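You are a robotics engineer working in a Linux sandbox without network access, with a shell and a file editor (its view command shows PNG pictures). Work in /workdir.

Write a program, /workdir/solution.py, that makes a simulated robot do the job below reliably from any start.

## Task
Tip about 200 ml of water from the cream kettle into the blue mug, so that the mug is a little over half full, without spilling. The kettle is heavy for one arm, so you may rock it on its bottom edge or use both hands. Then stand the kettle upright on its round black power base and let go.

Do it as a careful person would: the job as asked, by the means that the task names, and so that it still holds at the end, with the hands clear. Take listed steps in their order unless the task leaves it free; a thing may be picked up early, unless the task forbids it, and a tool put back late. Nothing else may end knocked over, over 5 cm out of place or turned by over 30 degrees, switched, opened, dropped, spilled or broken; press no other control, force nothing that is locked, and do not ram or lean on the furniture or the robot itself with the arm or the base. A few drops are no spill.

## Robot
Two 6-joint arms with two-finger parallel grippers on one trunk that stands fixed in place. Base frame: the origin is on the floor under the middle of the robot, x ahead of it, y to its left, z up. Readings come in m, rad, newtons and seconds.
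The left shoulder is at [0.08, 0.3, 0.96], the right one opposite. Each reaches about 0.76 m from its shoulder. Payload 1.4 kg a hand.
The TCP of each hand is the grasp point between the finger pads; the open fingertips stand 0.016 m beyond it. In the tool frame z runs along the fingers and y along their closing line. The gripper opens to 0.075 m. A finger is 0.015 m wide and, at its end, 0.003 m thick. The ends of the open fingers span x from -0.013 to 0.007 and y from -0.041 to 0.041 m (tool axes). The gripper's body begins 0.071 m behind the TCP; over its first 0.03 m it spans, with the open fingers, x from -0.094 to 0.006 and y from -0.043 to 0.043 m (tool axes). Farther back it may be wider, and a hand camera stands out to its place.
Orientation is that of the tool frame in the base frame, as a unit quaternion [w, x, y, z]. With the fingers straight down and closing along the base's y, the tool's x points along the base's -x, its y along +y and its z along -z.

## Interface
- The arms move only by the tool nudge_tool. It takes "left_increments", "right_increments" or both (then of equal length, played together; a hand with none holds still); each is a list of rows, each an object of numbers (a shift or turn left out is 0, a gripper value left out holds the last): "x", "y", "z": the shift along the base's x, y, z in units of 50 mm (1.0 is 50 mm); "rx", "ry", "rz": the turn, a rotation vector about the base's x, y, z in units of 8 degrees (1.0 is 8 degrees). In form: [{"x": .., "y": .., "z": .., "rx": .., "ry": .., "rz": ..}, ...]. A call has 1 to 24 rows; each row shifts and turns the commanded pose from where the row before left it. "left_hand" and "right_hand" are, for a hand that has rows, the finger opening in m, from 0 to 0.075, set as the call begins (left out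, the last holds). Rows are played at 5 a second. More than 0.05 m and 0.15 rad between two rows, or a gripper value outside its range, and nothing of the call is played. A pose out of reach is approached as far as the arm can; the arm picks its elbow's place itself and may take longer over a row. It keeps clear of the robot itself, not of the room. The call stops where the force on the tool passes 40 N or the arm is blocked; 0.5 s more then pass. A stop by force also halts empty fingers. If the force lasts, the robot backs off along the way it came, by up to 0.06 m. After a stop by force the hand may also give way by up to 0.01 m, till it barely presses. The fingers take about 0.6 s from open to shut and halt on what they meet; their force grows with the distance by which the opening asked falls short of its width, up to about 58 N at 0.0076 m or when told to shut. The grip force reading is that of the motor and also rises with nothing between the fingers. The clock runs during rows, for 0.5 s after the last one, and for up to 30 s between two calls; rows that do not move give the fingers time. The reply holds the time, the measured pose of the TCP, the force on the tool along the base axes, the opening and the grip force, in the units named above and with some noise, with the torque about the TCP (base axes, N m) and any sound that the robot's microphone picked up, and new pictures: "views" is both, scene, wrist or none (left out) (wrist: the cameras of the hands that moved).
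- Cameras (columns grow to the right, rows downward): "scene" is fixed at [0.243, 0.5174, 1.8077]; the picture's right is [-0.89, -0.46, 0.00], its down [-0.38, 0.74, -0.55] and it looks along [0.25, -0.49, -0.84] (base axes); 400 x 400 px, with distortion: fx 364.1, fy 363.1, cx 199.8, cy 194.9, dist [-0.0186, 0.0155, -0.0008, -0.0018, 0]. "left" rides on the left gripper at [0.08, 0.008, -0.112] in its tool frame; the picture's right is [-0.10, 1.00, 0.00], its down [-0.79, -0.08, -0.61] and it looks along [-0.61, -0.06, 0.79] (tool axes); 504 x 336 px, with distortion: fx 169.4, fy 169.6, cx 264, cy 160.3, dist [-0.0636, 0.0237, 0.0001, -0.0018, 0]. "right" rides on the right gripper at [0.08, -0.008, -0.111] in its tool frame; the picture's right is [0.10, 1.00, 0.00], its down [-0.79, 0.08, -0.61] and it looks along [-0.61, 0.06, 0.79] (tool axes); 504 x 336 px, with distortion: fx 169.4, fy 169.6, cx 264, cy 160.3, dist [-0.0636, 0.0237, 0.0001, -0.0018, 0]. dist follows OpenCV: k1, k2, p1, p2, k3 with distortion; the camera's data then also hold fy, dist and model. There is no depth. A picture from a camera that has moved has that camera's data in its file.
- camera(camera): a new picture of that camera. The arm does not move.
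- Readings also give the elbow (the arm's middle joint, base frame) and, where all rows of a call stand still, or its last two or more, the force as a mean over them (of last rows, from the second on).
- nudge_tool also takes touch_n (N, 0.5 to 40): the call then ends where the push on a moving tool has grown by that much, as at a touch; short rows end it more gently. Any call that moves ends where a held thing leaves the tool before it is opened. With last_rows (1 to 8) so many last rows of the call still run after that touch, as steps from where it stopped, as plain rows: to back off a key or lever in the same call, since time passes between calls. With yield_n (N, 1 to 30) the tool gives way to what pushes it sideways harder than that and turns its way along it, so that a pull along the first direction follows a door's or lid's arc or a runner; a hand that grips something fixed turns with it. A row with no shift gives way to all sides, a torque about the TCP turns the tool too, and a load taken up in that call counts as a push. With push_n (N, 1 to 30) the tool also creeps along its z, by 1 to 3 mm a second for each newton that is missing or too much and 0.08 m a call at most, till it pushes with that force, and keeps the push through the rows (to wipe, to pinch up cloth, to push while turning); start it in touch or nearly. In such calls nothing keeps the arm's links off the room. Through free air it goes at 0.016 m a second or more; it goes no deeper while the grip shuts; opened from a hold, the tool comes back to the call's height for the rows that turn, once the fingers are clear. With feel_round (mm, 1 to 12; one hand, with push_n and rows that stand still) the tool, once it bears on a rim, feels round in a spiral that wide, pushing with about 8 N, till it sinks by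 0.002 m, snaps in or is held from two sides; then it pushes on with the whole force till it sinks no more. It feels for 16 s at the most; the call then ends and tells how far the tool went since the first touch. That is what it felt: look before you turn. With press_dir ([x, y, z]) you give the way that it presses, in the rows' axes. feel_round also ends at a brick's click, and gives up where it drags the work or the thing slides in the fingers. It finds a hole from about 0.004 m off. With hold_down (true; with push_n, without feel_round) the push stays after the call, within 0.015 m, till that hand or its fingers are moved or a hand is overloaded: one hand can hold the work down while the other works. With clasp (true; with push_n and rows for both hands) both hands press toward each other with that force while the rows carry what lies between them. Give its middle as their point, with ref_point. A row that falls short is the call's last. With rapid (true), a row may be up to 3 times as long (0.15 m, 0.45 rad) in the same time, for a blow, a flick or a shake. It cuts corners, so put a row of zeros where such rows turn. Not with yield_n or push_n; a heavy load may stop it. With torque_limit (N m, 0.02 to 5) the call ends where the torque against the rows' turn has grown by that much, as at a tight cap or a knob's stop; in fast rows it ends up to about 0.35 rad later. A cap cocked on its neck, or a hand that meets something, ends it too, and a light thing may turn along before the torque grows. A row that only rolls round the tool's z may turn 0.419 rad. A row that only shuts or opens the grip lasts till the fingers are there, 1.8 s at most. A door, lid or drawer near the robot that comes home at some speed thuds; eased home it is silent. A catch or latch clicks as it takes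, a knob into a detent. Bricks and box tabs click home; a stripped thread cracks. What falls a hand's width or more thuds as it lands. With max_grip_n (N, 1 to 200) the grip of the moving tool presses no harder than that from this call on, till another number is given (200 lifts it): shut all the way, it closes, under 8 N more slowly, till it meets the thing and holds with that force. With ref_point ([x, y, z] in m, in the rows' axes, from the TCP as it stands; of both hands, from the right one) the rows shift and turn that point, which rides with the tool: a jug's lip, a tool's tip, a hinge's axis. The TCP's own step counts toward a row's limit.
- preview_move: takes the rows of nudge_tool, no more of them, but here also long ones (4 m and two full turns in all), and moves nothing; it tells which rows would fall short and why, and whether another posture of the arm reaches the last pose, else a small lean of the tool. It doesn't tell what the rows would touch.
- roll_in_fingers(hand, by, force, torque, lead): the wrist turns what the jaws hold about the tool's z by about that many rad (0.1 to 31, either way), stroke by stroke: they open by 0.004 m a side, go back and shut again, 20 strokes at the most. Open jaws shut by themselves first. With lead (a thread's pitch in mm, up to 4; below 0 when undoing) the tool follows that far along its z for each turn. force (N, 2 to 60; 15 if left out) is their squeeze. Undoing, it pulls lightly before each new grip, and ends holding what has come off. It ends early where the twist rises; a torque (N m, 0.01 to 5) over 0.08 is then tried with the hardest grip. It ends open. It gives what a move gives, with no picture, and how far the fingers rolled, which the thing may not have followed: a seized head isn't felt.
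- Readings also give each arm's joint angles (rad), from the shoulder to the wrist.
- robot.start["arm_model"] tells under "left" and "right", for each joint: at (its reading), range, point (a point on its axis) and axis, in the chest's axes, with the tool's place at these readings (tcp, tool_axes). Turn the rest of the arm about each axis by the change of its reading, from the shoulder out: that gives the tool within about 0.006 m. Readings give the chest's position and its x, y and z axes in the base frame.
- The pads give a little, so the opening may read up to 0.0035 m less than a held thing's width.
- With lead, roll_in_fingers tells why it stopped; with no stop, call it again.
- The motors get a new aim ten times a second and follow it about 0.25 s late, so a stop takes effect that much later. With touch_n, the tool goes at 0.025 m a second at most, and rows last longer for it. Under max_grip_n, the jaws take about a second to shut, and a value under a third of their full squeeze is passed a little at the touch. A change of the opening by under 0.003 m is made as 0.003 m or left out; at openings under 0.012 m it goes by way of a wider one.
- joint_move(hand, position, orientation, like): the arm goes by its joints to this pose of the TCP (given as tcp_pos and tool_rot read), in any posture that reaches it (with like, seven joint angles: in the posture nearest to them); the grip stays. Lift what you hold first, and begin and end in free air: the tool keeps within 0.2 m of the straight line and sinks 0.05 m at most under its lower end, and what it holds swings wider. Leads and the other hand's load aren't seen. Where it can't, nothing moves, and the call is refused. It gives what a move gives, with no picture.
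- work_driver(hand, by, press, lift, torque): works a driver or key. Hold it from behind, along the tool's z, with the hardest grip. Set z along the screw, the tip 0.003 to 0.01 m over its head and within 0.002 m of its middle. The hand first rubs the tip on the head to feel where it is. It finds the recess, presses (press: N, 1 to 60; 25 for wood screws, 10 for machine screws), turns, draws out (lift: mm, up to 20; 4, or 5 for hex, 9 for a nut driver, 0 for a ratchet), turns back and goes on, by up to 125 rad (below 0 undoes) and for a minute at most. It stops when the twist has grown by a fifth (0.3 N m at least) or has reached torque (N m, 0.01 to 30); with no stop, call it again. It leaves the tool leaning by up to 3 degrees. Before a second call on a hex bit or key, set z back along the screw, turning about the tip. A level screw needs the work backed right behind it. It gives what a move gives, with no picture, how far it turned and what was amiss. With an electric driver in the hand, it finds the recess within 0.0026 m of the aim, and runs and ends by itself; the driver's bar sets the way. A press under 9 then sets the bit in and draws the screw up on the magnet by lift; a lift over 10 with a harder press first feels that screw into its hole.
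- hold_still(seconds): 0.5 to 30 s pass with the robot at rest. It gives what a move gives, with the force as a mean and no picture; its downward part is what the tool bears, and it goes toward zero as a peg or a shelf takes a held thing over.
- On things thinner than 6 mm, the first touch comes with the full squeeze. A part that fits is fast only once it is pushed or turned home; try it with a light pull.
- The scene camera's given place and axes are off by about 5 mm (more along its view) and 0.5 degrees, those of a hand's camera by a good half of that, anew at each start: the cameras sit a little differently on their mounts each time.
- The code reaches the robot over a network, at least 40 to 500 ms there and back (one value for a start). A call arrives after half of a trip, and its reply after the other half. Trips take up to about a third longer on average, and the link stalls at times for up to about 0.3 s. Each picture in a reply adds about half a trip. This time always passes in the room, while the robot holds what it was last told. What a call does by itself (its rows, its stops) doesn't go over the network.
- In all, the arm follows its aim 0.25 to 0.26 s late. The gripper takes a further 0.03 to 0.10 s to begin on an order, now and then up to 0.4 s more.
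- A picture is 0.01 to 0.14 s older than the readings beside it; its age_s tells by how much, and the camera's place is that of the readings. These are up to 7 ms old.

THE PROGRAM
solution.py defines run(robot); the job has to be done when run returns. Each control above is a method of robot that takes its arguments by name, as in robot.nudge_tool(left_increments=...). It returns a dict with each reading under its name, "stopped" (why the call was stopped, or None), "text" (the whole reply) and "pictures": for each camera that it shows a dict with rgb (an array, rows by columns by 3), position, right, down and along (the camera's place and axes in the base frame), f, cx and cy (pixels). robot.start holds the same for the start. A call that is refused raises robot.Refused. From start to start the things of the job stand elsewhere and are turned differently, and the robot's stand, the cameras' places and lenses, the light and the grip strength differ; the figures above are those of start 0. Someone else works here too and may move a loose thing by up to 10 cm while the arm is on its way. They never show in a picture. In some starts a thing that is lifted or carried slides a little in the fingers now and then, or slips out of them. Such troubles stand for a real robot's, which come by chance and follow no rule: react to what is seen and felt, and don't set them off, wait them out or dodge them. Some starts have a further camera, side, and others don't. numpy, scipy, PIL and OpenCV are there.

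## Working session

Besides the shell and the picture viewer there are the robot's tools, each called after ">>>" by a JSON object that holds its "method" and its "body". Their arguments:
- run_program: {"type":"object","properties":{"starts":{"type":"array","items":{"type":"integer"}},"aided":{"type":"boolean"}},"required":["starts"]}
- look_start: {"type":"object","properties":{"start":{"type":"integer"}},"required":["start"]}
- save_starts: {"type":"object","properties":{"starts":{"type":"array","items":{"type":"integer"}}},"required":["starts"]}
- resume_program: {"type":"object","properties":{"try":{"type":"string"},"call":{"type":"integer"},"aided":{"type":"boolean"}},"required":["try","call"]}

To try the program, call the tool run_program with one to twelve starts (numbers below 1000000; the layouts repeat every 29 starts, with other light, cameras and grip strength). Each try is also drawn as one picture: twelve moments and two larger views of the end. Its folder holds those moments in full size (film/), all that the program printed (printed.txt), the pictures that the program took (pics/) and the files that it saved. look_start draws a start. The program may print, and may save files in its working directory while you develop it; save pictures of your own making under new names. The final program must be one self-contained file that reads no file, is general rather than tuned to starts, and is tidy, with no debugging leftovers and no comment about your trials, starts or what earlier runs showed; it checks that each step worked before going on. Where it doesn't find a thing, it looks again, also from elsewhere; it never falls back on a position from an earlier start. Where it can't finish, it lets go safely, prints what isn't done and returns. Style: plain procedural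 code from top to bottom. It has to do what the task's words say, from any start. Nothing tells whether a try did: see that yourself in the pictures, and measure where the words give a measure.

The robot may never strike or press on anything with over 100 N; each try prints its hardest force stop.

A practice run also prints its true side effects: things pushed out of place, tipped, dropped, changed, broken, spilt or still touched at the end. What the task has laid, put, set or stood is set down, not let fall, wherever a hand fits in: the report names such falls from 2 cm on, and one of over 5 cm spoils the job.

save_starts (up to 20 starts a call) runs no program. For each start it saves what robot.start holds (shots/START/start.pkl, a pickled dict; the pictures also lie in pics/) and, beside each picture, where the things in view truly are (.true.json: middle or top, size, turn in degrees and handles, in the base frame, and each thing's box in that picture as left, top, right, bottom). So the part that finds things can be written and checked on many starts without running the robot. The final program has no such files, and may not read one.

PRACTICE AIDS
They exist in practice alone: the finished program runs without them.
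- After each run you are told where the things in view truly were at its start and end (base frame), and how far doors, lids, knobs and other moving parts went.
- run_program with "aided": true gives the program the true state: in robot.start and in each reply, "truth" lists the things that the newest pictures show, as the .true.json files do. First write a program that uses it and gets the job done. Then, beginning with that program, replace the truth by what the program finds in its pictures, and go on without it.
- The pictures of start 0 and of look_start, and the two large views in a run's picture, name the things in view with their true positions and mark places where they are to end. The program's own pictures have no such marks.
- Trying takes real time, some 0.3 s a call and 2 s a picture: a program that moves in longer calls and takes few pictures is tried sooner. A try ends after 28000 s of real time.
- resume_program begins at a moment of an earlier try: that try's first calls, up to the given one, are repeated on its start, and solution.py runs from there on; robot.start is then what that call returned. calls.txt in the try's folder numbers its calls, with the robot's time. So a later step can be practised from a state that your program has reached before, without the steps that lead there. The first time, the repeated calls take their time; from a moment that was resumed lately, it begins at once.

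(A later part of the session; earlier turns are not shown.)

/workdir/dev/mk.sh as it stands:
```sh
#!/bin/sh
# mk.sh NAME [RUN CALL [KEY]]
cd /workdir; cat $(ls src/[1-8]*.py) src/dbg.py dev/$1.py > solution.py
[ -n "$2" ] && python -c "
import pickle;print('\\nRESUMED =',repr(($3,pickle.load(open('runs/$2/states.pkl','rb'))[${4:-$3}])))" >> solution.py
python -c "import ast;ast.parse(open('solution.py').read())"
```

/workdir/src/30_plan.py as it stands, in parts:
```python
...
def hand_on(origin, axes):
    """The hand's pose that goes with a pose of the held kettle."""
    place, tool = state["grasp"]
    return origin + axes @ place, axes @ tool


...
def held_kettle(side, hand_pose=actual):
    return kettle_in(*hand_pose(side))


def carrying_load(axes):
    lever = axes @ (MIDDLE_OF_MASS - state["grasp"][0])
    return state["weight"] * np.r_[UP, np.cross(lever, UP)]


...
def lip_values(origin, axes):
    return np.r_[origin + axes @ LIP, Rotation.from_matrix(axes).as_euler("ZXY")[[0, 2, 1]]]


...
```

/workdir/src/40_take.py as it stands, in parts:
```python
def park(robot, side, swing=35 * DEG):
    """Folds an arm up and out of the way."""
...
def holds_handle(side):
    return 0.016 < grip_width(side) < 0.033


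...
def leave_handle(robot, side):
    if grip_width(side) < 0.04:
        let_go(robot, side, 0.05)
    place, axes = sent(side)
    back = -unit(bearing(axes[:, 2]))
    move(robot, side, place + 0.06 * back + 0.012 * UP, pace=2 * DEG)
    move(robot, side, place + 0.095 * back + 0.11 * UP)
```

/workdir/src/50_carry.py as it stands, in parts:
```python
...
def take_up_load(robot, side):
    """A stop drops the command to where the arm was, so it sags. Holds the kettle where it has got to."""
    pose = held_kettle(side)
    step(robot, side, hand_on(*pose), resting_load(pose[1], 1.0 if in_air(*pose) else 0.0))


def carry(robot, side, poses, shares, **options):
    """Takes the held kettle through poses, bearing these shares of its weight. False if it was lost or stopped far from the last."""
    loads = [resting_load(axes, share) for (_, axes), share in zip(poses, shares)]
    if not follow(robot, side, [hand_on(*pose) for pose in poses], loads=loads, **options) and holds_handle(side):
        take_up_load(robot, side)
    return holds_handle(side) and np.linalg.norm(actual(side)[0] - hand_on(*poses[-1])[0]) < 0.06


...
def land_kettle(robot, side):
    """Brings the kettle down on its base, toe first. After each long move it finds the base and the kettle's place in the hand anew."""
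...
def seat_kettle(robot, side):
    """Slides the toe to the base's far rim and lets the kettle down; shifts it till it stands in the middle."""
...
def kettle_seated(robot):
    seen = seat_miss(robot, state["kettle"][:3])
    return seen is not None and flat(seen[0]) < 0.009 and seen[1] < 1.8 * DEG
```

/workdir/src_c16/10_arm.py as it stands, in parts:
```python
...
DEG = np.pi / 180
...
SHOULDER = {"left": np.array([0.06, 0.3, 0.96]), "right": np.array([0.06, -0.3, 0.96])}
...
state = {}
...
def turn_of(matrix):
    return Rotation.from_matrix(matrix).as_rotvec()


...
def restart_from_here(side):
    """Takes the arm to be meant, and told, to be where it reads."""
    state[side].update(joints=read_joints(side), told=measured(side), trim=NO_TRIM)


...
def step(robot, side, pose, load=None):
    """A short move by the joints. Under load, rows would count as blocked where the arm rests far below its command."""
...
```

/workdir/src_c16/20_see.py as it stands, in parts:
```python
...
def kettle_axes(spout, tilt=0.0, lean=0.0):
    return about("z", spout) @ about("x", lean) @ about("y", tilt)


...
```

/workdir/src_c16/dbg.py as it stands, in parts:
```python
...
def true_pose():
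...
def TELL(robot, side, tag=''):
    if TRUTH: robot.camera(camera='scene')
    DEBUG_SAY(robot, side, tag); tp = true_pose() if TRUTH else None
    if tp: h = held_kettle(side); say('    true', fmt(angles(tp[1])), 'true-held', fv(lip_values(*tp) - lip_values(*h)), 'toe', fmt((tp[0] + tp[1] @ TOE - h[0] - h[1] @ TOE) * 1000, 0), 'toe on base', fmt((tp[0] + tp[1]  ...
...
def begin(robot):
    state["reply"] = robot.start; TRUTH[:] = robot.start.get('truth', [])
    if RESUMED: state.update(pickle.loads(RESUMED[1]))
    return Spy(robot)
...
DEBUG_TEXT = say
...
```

```bash
cd /workdir; head -24 runs/084_start232/printed.txt | cut -c1-200; ls -l --time-style=full-iso runs/084_start232 | awk '{print $7,$9}'; ls -l --time-style=full-iso runs/084_start232/pics | awk '{print $7,$9}' | sed -n '2p;20p;60p;$p'
```

```text
resumed #78 t187 e[2 0 2] r[1 -3 -0] w22.4 lag77 F[-8 0 -24] K[0.480 0.142] y179 t34 B[0.770 0.160] y-46
    true [-5.4 33.3 6.9] true-held [-17 -60 -32][-18.5 5.5 8.4] toe [-34 -6 -21] toe on base [-279 -30 216]
  grasp left True [3. 2. 6.] [-12.5  -3.3   8.3] 0.0224
pour #99 t50.0 seen47.5 lip[-7 -2 248] lev-1.0:0.00 s0.00 g50 w22.4 true[-21 -11 234]
pour #104 t55.0 seen54.1 lip[-15 -2 198] lev-1.0:0.00 s0.02 g12 w22.4 true[-15 -2 199]
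pour #109 t60.0 seen60.1 lip[-17 -2 186] lev-1.0:0.05 s0.01 g12 w22.4 true[-17 -0 186]
pour #113 t62.0 seen61.1 lip[-13 -1 181] lev-1.0:0.07 s0.02 g12 w22.4 true[-14 0 181]
pour #117 t64.0 seen63.3 lip[-13 -0 175] lev-1.0:0.07 s0.03 g12 w22.4 true[-14 0 175]
pour #121 t66.0 seen65.7 lip[-12 -0 168] lev-1.0:0.05 s0.03 g12 w22.4 true[-11 -0 170]
pour #125 t68.0 seen67.0 lip[-11 0 164] lev-1.0:0.06 s0.01 g12 w22.4 true[-10 0 164]
pour #129 t70.0 seen69.1 lip[-9 -0 158] lev-1.0:0.06 s0.03 g12 w22.4 true[-10 1 158]
pour #133 t72.0 seen70.8 lip[-13 1 150] lev-1.0:0.05 s0.01 g12 w22.4 true[-12 2 150]
pour #137 t74.0 seen72.5 lip[-11 2 142] lev-1.0:0.06 s0.11 g12 w22.4 true[-11 3 144]
pour #141 t75.3 seen72.9 lip[-9 2 140] lev15.0:0.14 s0.07 g12 w22.4 true[-10 2 142]
pour #145 t76.6 seen74.5 lip[-13 -0 137] lev20.5:0.10 s0.13 g12 w22.4 true[-13 3 137]
pour #149 t77.9 seen75.8 lip[-11 2 131] lev27.5:0.15 s0.17 g12 w22.4 true[-12 1 132]
pour #153 t79.2 seen77.1 lip[-12 3 130] lev38.0:0.15 s0.14 g12 w22.4 true[-13 2 130]
pour #157 t80.5 seen77.7 lip[-11 1 130] lev47.5:0.16 s0.13 g12 w22.4 true[-13 0 131]
pour #161 t80.5 seen77.5 lip[-11 1 127] lev55.0:0.18 s0.05 g12 w22.4 true[-11 0 126]
pour #165 t81.1 seen78.2 lip[-12 -1 130] lev58.5:0.19 s0.01 g12 w22.4 true[-15 2 133]
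pour #177 t0.0 seen37.7 lip[-7 -1 331] lev61.0:0.27 s0.01 g12 w22.4 true[-16 -8 320]
filled #179 t293 e[-3 2 21] r[-3 -7 -0] w22.4 lag69 F[1 0 -14] K[0.333 -0.015] y154 t37 B[0.770 0.160] y-46
    true [-27.2 37.1 1.3] true-held [-22 -9 -10][-4.5 -0.6 1.4] toe [-15 2 -12] toe on base [-310 -353 147]
  grasp left True [4. 2. 9.] [-12.4  -0.9   9.1] 0.0224
 
00:00:00.000000000 calls.txt
12:30:40.316726105 film
00:00:00.000000000 film.png
12:29:47.570404646 pics
12:25:23.140740349 pour.pkl
12:29:47.704728468 printed.txt
12:02:53.736788657 solution.py
12:29:47.592728473 states.pkl
00:00:00.000000000 105_scene.json
00:00:00.000000000 134_side.json
00:00:00.000000000 162_right.json
00:00:00.000000000 247_scene.png
```

View /workdir/runs/084_start232/film.png

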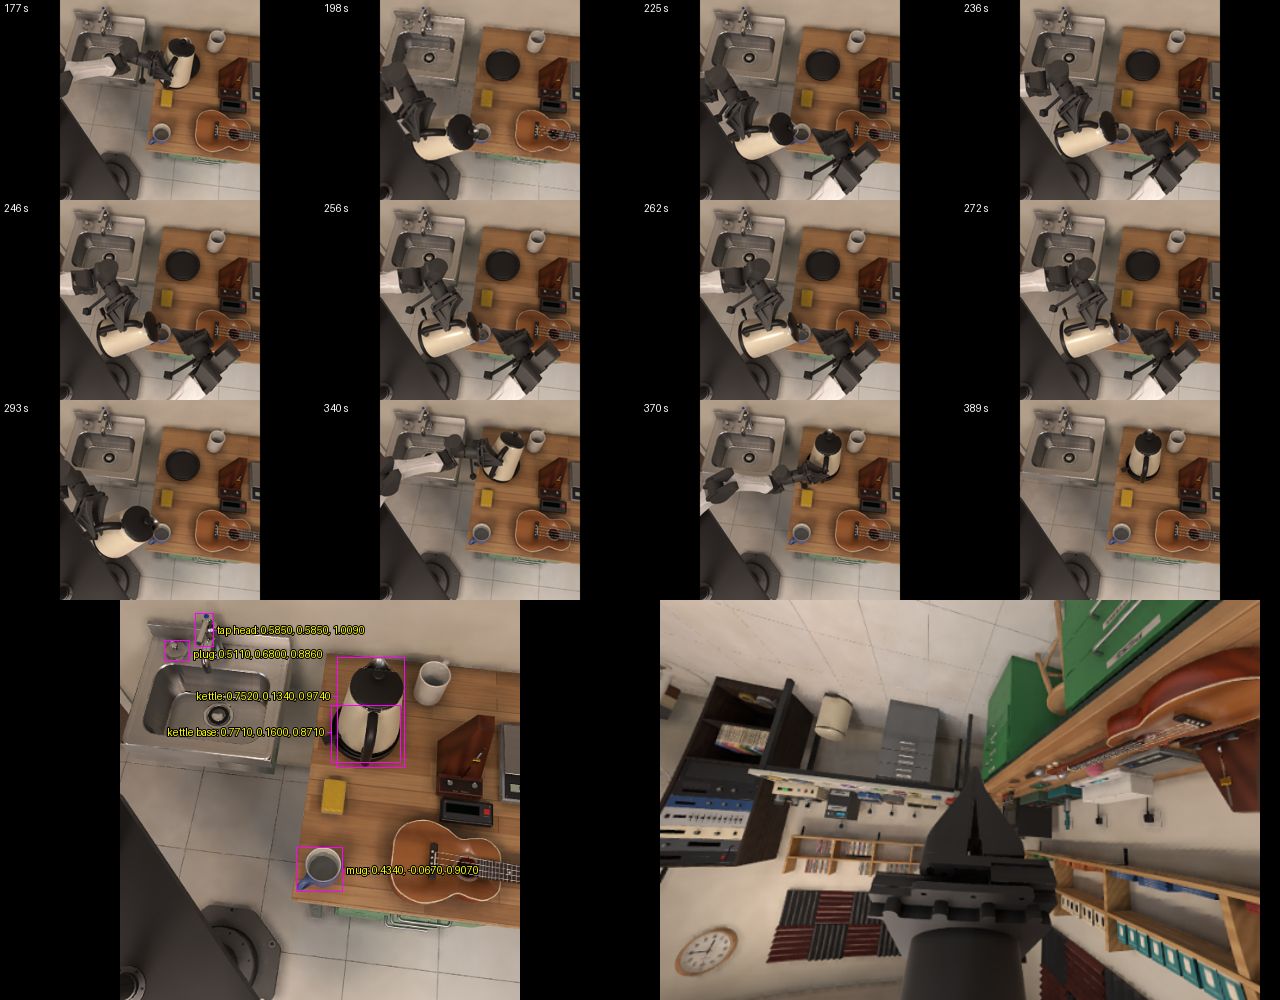

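```bash
cd /workdir && cat > dev/e73.py <<'EOF'

say = DEBUG_TEXT = print
def DEBUG_FIT(*a): pass
def run(robot):
    robot = begin(robot); side = 'left'; state['reply'] = robot.start
    for s in SHOULDER: restart_from_here(s)
    take_up_load(robot, side)
    v = lip_values(*held_kettle(side, sent)); o, K = held_kettle(side, sent); g = state['grasp'][0]
    K2 = kettle_axes(v[3], 24 * DEG, 4 * DEG); pose = o + K @ g - K2 @ g, K2
    step(robot, side, hand_on(*pose), carrying_load(K2))
    for force in (40, 28, 20, 12):
        carry(robot, side, [pose] * 4, [1] * 4, max_grip_n=force); carry(robot, side, [pose] * 2, [1] * 2, max_grip_n=200)
        TELL(robot, side, f'loosened {force}'); tp = true_pose()
        if np.linalg.norm(turn_of(tp[1] @ held_kettle(side)[1].T)) > 55 * DEG: break
    land_kettle(robot, side)
    if holds_handle(side): seat_kettle(robot, side)
    leave_handle(robot, side); park(robot, side); print(kettle_seated(robot))
EOF
sh dev/mk.sh e73 078_start232 76
```

```text
(no output)
```

>>> {"method": "resume_program", "body": {"try": "078_start232", "call": 76, "aided": true}}

```text
start 232: the program ran to its end; ended at 320 s after 57 calls; force stops 0; side effects: sponge was pushed out of place; picture: runs/085_start232/film.png
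truly, at the start (base frame, m): kettle middle [0.794, 0.139, 0.974], turned -45.0 degrees; mug middle [0.434, -0.067, 0.907], turned -178.0 degrees; kettle base middle [0.772, 0.161, 0.871], turned -45.0 degrees; ukulele middle [0.779, -0.339, 0.894], turned -137.0 degrees; cleaning sponge middle [0.587, 0.064, 0.875]; tap head middle [0.585, 0.585, 1.009], turned to 0.0 degrees (shut 0.0, open 85.0); ukulele a string middle [0.757, -0.342, 0.929], slid to -0.0 (shut 0.0, open 0.003); ukulele e string middle [0.765, -0.334, 0.929], slid to -0.0 (shut 0.0, open 0.003); ukulele c string middle [0.774, -0.326, 0.929], slid to -0.0 (shut 0.0, open 0.003); ukulele g string middle [0.782, -0.318, 0.929], slid to -0.0 (shut 0.0, open 0.003); plug middle [0.511, 0.68, 0.886], turned -45.0 degrees; kettle switch middle [0.743, 0.054, 0.898], turned to 0.0 degrees (shut 0.0, open 14.0); picks drawer middle [0.748, -0.171, 0.66], slid to 0.0 (shut 0.0, open 0.35); bench tuner middle [0.82, -0.17, 0.87], turned -45.0 degrees; kettle lid middle [0.775, 0.159, 1.075], turned to -0.0 degrees (shut 0.0, open 82.0)
truly, at the end (base frame, m): kettle middle [0.752, 0.133, 0.974], turned -134.0 degrees; mug middle [0.434, -0.067, 0.907], turned -178.0 degrees; kettle base middle [0.771, 0.16, 0.871], turned -46.0 degrees; tap head middle [0.585, 0.585, 1.009], turned to 0.0 degrees (shut 0.0, open 85.0); plug middle [0.511, 0.68, 0.886], turned -45.0 degrees; room light switch rocker middle [0.414, 0.838, 1.243], turned to 7.0 degrees (shut -7.0, open 7.0)
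truly, parts that move: tap head turns from 0 (shut) to 85 (open) degrees: 0 at the start, 0 to 0 on the way, 0 at the end; ukulele a string slides from 0 (shut) to 3 (open) mm: -0 at the start, -0 to -0 on the way, -0 at the end; ukulele e string slides from 0 (shut) to 3 (open) mm: -0 at the start, -0 to -0 on the way, -0 at the end; ukulele c string slides from 0 (shut) to 3 (open) mm: -0 at the start, -0 to -0 on the way, -0 at the end; ukulele g string slides from 0 (shut) to 3 (open) mm: -0 at the start, -0 to -0 on the way, -0 at the end; kettle switch turns from 0 (shut) to 14 (open) degrees: 0 at the start, 0 to 0 on the way, 0 at the end; picks drawer slides from 0 (shut) to 350 (open) mm: 0 at the start, 0 to 0 on the way, 0 at the end; kettle lid turns from 0 (shut) to 82 (open) degrees: -0 at the start, -0 to -0 on the way, -0 at the end
loosened 40 #81 t191 e[6 1 3] r[1 -4 0] w22.4 lag73 F[-2 0 -15] K[0.492 0.137] y174 t30 B[0.770 0.160] y-46
    true [-10.6 28.9 7.9] true-held [-14 -83 -45][-24.6 8.7 4.0] toe [-34 -39 -31] toe on base [-250 -57 225]
loosened 28 #84 t194 e[6 1 3] r[1 -4 0] w22.4 lag73 F[-2 -0 -17] K[0.492 0.137] y174 t30 B[0.770 0.160] y-46
    true [-10.6 28.9 7.9] true-held [-14 -83 -45][-24.6 8.7 3.8] toe [-34 -40 -32] toe on base [-250 -57 224]
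loosened 20 #87 t198 e[8 1 11] r[2 -11 -0] w22.8 lag66 F[-4 1 -18] K[0.437 0.093] y126 t51 B[0.770 0.160] y-46
    true [-56.8 50.9 2.1] true-held [-117 -192 -150][-70.6 38.1 -1.6] toe [-153 -67 -84] toe on base [-164 -312 200]
  grasp scene True [ 6.  6. 18.] [-37.2 -28.3  62. ] 0.0228
  grasp scene True [-0.  3. 22.] [-46.4 -30.8  58.2] 0.0231
  grasp scene True [-1.  3. 21.] [-46.  -30.6  57.1] 0.0231
  grasp scene True [-1.  4. 18.] [-45.7 -31.6  57. ] 0.0231
landed #116 t258 e[-2 -1 -9] r[1 2 0] w23.1 lag70 F[-4 2 -4] K[0.790 0.189] y-162 t51 B[0.771 0.160] y-46
    true [25.4 50.9 -6.5] true-held [-11 -1 3][0.7 -0.5 0.9] toe [-10 -0 2] toe on base [-8 5 -5]
lowered #118 t273 e[2 -1 -5] r[1 0 0] w23.1 lag62 F[2 -0 -4] K[0.748 0.171] y-159 t33 B[0.771 0.160] y-46
    true [25.5 33.0 -6.5] true-held [195 -128 -41][-72.9 12.3 19.7] toe [19 -136 -40] toe on base [-7 6 -3]
  grasp left True [-0.  8. 18.] [-32.5 -11.1  24.9] 0.0228
squared #122 t281 e[11 17 16] r[2 -5 3] w22.8 lag52 F[-7 2 -6] K[0.756 0.119] y-165 t36 B[0.771 0.160] y-46
    true [4.2 31.0 18.8] true-held [-8 -4 3][0.1 -1.3 0.2] toe [-5 -3 1] toe on base [-3 -0 3]
down (array([ 0.002, -0.005]), np.float64(0.003108165999891291)) #126 t300 e[2 -2 -2] r[-0 2 -0] w22.8 lag21 F[-5 4 5] K[0.774 0.156] y-134 t0 B[0.771 0.160] y-46
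    true [45.9 0.1 -0.1] true-held [-8 -4 7][-0.8 -1.4 -1.0] toe [-3 -3 7] toe on base [79 -5 -0]
True
```

```bash
cd /workdir && md5sum solution.py dev/final_c15.txt && wc -l src/*.py && cat dev/final.py && cat src/70_run.py
```

```text
cc44eb9514708e90ee03185e8899ca28  solution.py
56edf1ba60389552d597fb255374bd75  dev/final_c15.txt
  237 src/10_arm.py
  413 src/20_see.py
  139 src/30_plan.py
  252 src/40_take.py
  192 src/50_carry.py
  205 src/60_pour.py
   51 src/70_run.py
   92 src/dbg.py
 1581 total
import glob,re,ast,sys
text=''.join(open(f).read() for f in sorted(glob.glob('/workdir/src/[0-8]*.py')))
out=[l for l in text.split('\n') if not re.match(r'\s*(DEBUG_\w+|TELL)\(',l) and not re.match(r'\s*state\["score"\] =',l)]
text='\n'.join(out)
text=text.replace('''    state["streak"] = line_scores''','''    streak = line_scores''').replace('state["streak"]','streak').replace('except robot.Refused as refusal:','except robot.Refused:')
assert 'DEBUG' not in text and 'TELL' not in text
tree=ast.parse(text)
names={n.id for n in ast.walk(tree) if isinstance(n,ast.Name) and isinstance(n.ctx,ast.Load)}
top=[n.name for n in tree.body if isinstance(n,ast.FunctionDef)]+[t.id for n in tree.body if isinstance(n,ast.Assign) for x in n.targets for t in ast.walk(x) if isinstance(t,ast.Name)]
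print('unused top-level:',[n for n in top if n not in names and n!='run'])
import builtins
for f in tree.body:
    if isinstance(f,ast.FunctionDef):
        st={n.id for n in ast.walk(f) if isinstance(n,ast.Name) and isinstance(n.ctx,ast.Store)}|{a.arg for a in ast.walk(f) if isinstance(a,ast.arg)}|{n.name for n in ast.walk(f) if isinstance(n,ast.FunctionDef)}
        ld={n.id for n in ast.walk(f) if isinstance(n,ast.Name) and isinstance(n.ctx,ast.Load)}
        un=st-ld-{'_',f.name}; unknown=ld-st-set(top)-set(dir(builtins))-{'np','cv2','median_filter','differential_evolution','Rotation'}
        if un or unknown: print(f.name,'unused',un,'unknown',unknown)
print(len(text.split('\n')),'lines; longest',max(map(len,text.split('\n'))),'; over 140:',sum(len(l)>140 for l in text.split('\n')))
open(sys.argv[1] if len(sys.argv)>1 else '/workdir/solution.py','w').write(text)


def get_ready(robot):
    """Sets up what is known at the start, folds both arms away and finds the kettle."""
    state.clear()
    state.update(reply=robot.start, fixed=["scene", "side"] if "side" in robot.start["pictures"] else ["scene"],
                 errors=np.zeros(48), doubt=np.diag(np.r_[HAND_DOUBT, HAND_DOUBT, FIXED_DOUBT, FIXED_DOUBT] ** 2),
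                 grasp=(GRIP, HAND_ON_BAR), weight=WEIGHT, level=0.0, level_seen=False, flowed=False, grain=0.05, steepest=0.0)
    for side in SHOULDER:
        state[side] = {"way": np.zeros(6)}
        restart_from_here(side)
    for side in SHOULDER:
        step(robot, side, sent(side))
        park(robot, side)
        see_fingers(robot, side)
    state["kettle"] = find_anywhere(robot, standing_kettle, kettle_likeness, (0.003, 0.003))
    return state["kettle"] is not None


def run(robot):
    if not get_ready(robot):
        print("Not done: the kettle wasn't found, so nothing was poured.")
        return
    state["base"] = state["kettle"][:2]
    side = state["carrier"] = carrying_side()
    seated = True
    for tries_left in range(6, -1, -1):
        if abs(wanted_turn()) > 20 * DEG and not turn_kettle(robot):
            break
        state["grasp"] = GRIP, HAND_ON_BAR
        if ("watch" not in state and not prepare_pour(robot, side)) or not face_kettle(robot, side):
            break
        if abs(wanted_turn()) > 25 * DEG or not take_handle(robot, side, [0.006, 0.008, 0.012]):
            continue
        if not mug_filled() and lift_kettle(robot, side, choosy=tries_left > 2):
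            fill_mug(robot, side)
            land_kettle(robot, side)
        if holds_handle(side):
            seat_kettle(robot, side)
        leave_handle(robot, side)
        park(robot, side)
        seated = kettle_seated(robot)
        if mug_filled() and seated:
            print(f"Done: the kettle is on its base, and the water is {'seen' if state['level_seen'] else 'reckoned'} "
                  f"to stand {state['level'] * 1000:.0f} mm high in the mug.")
            return
    park(robot, side)
    if not mug_filled():
        print("Not done: the mug hasn't got its 200 ml of water.")
    if not seated:
        print("Not done: the kettle wasn't seen to stand squarely on its base.")
```

```bash
cd /workdir && cat src/50_carry.py
```

```text
def resting_load(axes, share):
    """What the hand exerts to balance the kettle on its toe and to take a share of its weight off the toe."""
    lever = axes @ (state["grasp"][0] - TOE)
    way = np.cross(axes[:, 1], lever)
    moment = np.cross(axes @ (MIDDLE_OF_MASS - TOE), state["weight"] * UP) @ axes[:, 1]
    load = share * carrying_load(axes) + (1 - share) * np.r_[moment * way / (way @ way), 0, 0, 0]
    return load * min(np.arccos(min(axes[2, 2], 1)) / (4 * DEG), 1)


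def in_air(origin, axes):
    toe = origin + axes @ TOE
    return toe[2] > FOOT + 0.035 or flat(toe[:2] - state["base"]) > 0.14


def take_up_load(robot, side):
    """A stop drops the command to where the arm was, so it sags. Holds the kettle where it has got to."""
    pose = held_kettle(side)
    step(robot, side, hand_on(*pose), resting_load(pose[1], 1.0 if in_air(*pose) else 0.0))


def carry(robot, side, poses, shares, **options):
    """Takes the held kettle through poses, bearing these shares of its weight. False if it was lost or stopped far from the last."""
    loads = [resting_load(axes, share) for (_, axes), share in zip(poses, shares)]
    if not follow(robot, side, [hand_on(*pose) for pose in poses], loads=loads, **options) and holds_handle(side):
        take_up_load(robot, side)
    return holds_handle(side) and np.linalg.norm(actual(side)[0] - hand_on(*poses[-1])[0]) < 0.06


def hanging(tilt):
    """The kettle's tilt and lean for carrying it at this tilt. The hand keeps its attitude if the kettle has turned in it."""
    return lip_values(UP, kettle_axes(0, tilt, LEAN) @ HAND_ON_BAR @ state["grasp"][1].T)[4:]


def flight(side, resting):
    """Poses from the kettle on its toe into the air: first the shoulder draws it up, then the wrist turns across."""
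    low = joints_for(side, *hand_on(*on_toe(resting)))[0]
    swing, shoulder, elbow = low[0] + 8 * DEG, 0.0, min(low[2], 75 * DEG)
    axes = hand_on(UP, kettle_axes(swing + 14 * DEG, *hanging(35 * DEG)))[1]
    high = joints_for(side, SHOULDER[side] + 0.4 * unit(swing) + axes @ WRIST_TO_TCP, axes)[0]
    high[1:4] = shoulder, elbow, high[1:4].sum() - shoulder - elbow
    return [kettle_in(*pose_for(side, low + (high - low) * share ** np.array([2, 1, 1, 1, 2, 2]))) for share in np.r_[0, 0, eased(21)[:19]]]


def swing_kettle(robot, side, goal):
    """Carries the kettle through the air, in short steps, to these values of lip and angles. False if it was lost or stopped."""
    start = lip_values(*held_kettle(side, sent))
    way = np.r_[goal[:3] - start[:3], wrap(goal[3:] - start[3:])]
    count = int(max(np.linalg.norm(way[:3]) / 0.03, np.abs(way[3:]).max() / (5.1 * DEG))) + 1
    for share in np.arange(1, count + 1) / count:
        pose = lip_pose(start + way * share)
        if not holds_handle(side):
            break
        if not step(robot, side, hand_on(*pose), carrying_load(pose[1])) and holds_handle(side):
            take_up_load(robot, side)
            return False
    return holds_handle(side)


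def on_toe(values):
    """The kettle's origin and axes for the x and y of its toe on the base, its spout bearing, tilt and lean."""
    axes = kettle_axes(*values[2:])
    return np.r_[values[:2] - axes[:2] @ TOE, FOOT + TOE[0] * flat(axes[2])], axes


def toe_values(ahead, spout, tilt, lean=0.0):
    """The toe so far ahead of the base's middle."""
    return np.r_[state["base"] + ahead * unit(spout)[:2], spout, tilt, lean]


def toe_now(side):
    origin, axes = held_kettle(side, sent)
    return np.r_[(origin + axes @ TOE)[:2], lip_values(origin, axes)[3:]]


def rock(robot, side, values, upward):
    """Tips the standing kettle onto its toe, or lets it down from there."""
    shares = np.r_[eased(12), 1] if upward else np.r_[1 - eased(10), 0, 0]
    return carry(robot, side, [on_toe(values * [1, 1, 1, share, share]) for share in shares], RESTING * shares)


def walk(robot, side, start, goal, shares, rows=16):
    """Slides the toe across the base. The hand bears these shares of the weight before, meanwhile and after."""
    poses = [on_toe(start + (goal - start) * share) for share in np.r_[0, 0, eased(rows), 1, 1, 1, 1]]
    return carry(robot, side, poses, np.interp(np.arange(rows + 6), [-1, 2, rows + 2, rows + 4], np.array(shares)[[0, 1, 1, 2]]))


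def over_base(side, ahead):
    """Where the kettle takes off and lands: tipped well forward, its handle turned toward the shoulder."""
    return toe_values(ahead, handy_spout(side) - 23 * DEG, *hanging(27 * DEG))


def lift_kettle(robot, side, choosy):
    """Rocks the kettle onto its toe, draws it back across the base till the shoulder can bear it, and lifts it.

    If choosy, it goes no further once the handle has slid in the fingers."""
    origin, axes = kettle_pose()
    rocked, drawn = np.r_[(origin + axes @ TOE)[:2], state["kettle"][2], 9 * DEG, 0], over_base(side, -0.05)
    if not rock(robot, side, rocked, True) or (see_grasp(robot, side) and not well_held(side) and choosy):
        return False
    if not walk(robot, side, rocked, drawn, (RESTING, 0.55, POISED)):
        return False
    TELL(robot, side, "walked")
    slid = not see_grasp(robot, side) or not well_held(side)
    if slid and (choosy or not walk(robot, side, toe_now(side), drawn, (POISED, 0.55, POISED), 6)):
        return False
    poses = flight(side, drawn)
    carry(robot, side, poses, np.interp(np.arange(len(poses)), [-1, 2], [POISED, 1]))
    TELL(robot, side, "lifted")
    return holds_handle(side) and in_air(*held_kettle(side))


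def sight_base(robot):
    values, picture = find(robot, bare_base, base_likeness, near=state["base"])
    if values is not None:
        values = fit([picture], bare_base, values[:2], [0.01, 0.01], 4, 1, learn=False)
    if values is not None:
        state["base"] = values
    return values is not None


def way_down(side):
    """The flight that ends with the toe on the middle of the base, or as much short of it as the arm's reach needs."""
    spare = spare_reach(side, *hand_on(*on_toe(over_base(side, 0.0))))
    return flight(side, over_base(side, np.clip(1.2 * (spare - 0.022), -0.035, 0)))[::-1]


def land_kettle(robot, side):
    """Brings the kettle down on its base, toe first. After each long move it finds the base and the kettle's place in the hand anew."""
    for _ in range(3):
        see_grasp(robot, side)
        sight_base(robot)
        before, poses = sent(side)[0], way_down(side)
        if swing_kettle(robot, side, lip_values(*poses[0])) and np.linalg.norm(sent(side)[0] - before) < 0.02:
            break
    if holds_handle(side):
        carry(robot, side, poses, np.interp(np.arange(len(poses)), [14, 18, 20], [1, 0.85, POISED]))
        see_grasp(robot, side)
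    TELL(robot, side, "landed")


def seat_miss(robot, guess):
    """How far the kettle's foot is from the middle of its base and how much it leans; None if no camera shows it."""
    for camera in state["fixed"]:
        values = fit([look(robot, camera)], resting_kettle, np.r_[guess, 0, 0, state["base"]],
                     [0.012, 0.012, 4 * DEG, 2 * DEG, 2 * DEG, 0.008, 0.008], 12, 6, learn=False)
        if values is not None:
            state["kettle"], state["base"] = np.r_[values[:3], values[5:] - values[:2]], values[5:]
            return values[:2] - values[5:], flat(values[3:5])
    return None


def square_grasp(robot, side):
    """With the kettle on its toe, where its weight keeps it from leaning, eases the grip and turns the hand square to the handle."""
    start = toe_now(side)
    walk(robot, side, start, np.r_[start[:3], min(start[3], 32 * DEG), start[4]], [POISED] * 3, 8)
    state["grasp"] = np.r_[GRIP[:2], state["grasp"][0][2]], HAND_ON_BAR
    (place, axes), (goal, goal_axes) = sent(side), hand_on(*on_toe(np.r_[start[:2], handy_spout(side) - 10 * DEG, 20 * DEG, 0]))
    spin = turn_of(goal_axes @ axes.T)
    poses = [kettle_in(place + (goal - place) * share, turn(spin * share) @ axes) for share in np.r_[0, 0, eased(18), 1, 1]]
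    TELL(robot, side, "lowered")
    carry(robot, side, poses, [RESTING] * len(poses), max_grip_n=15)
    carry(robot, side, poses[-1:] * 4, [POISED] * 4, max_grip_n=200)
    see_grasp(robot, side)
    TELL(robot, side, "squared")


def seat_kettle(robot, side):
    """Slides the toe to the base's far rim and lets the kettle down; shifts it till it stands in the middle."""
    if flat(grasp_turn()) > 14 * DEG and toe_now(side)[3] > 15 * DEG:
        square_grasp(robot, side)
    start, seat = toe_now(side), toe_values(TOE[0], handy_spout(side), 10 * DEG)
    if start[3] < 3 * DEG:
        start[3:] = seat[3:]
        rock(robot, side, start, True)
    walk(robot, side, start, seat, (POISED, 0.85, RESTING))
    for tries_left in range(4, -1, -1):
        rock(robot, side, seat, False)
        seen = seat_miss(robot, np.r_[held_kettle(side)[0][:2], seat[2]])
        TELL(robot, side, f"down {seen}")
        if seen is None or (flat(seen[0]) < 0.0068 and seen[1] < 4 * DEG) or not tries_left or not holds_handle(side):
            break
        see_grasp(robot, side)
        start, seat = seat, seat - np.r_[1.3 * seen[0], 0, 0, 0]
        rock(robot, side, start, True)
        walk(robot, side, start, seat, (RESTING, 0.9, RESTING), 6)


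def kettle_seated(robot):
    seen = seat_miss(robot, state["kettle"][:3])
    return seen is not None and flat(seen[0]) < 0.009 and seen[1] < 1.8 * DEG
```

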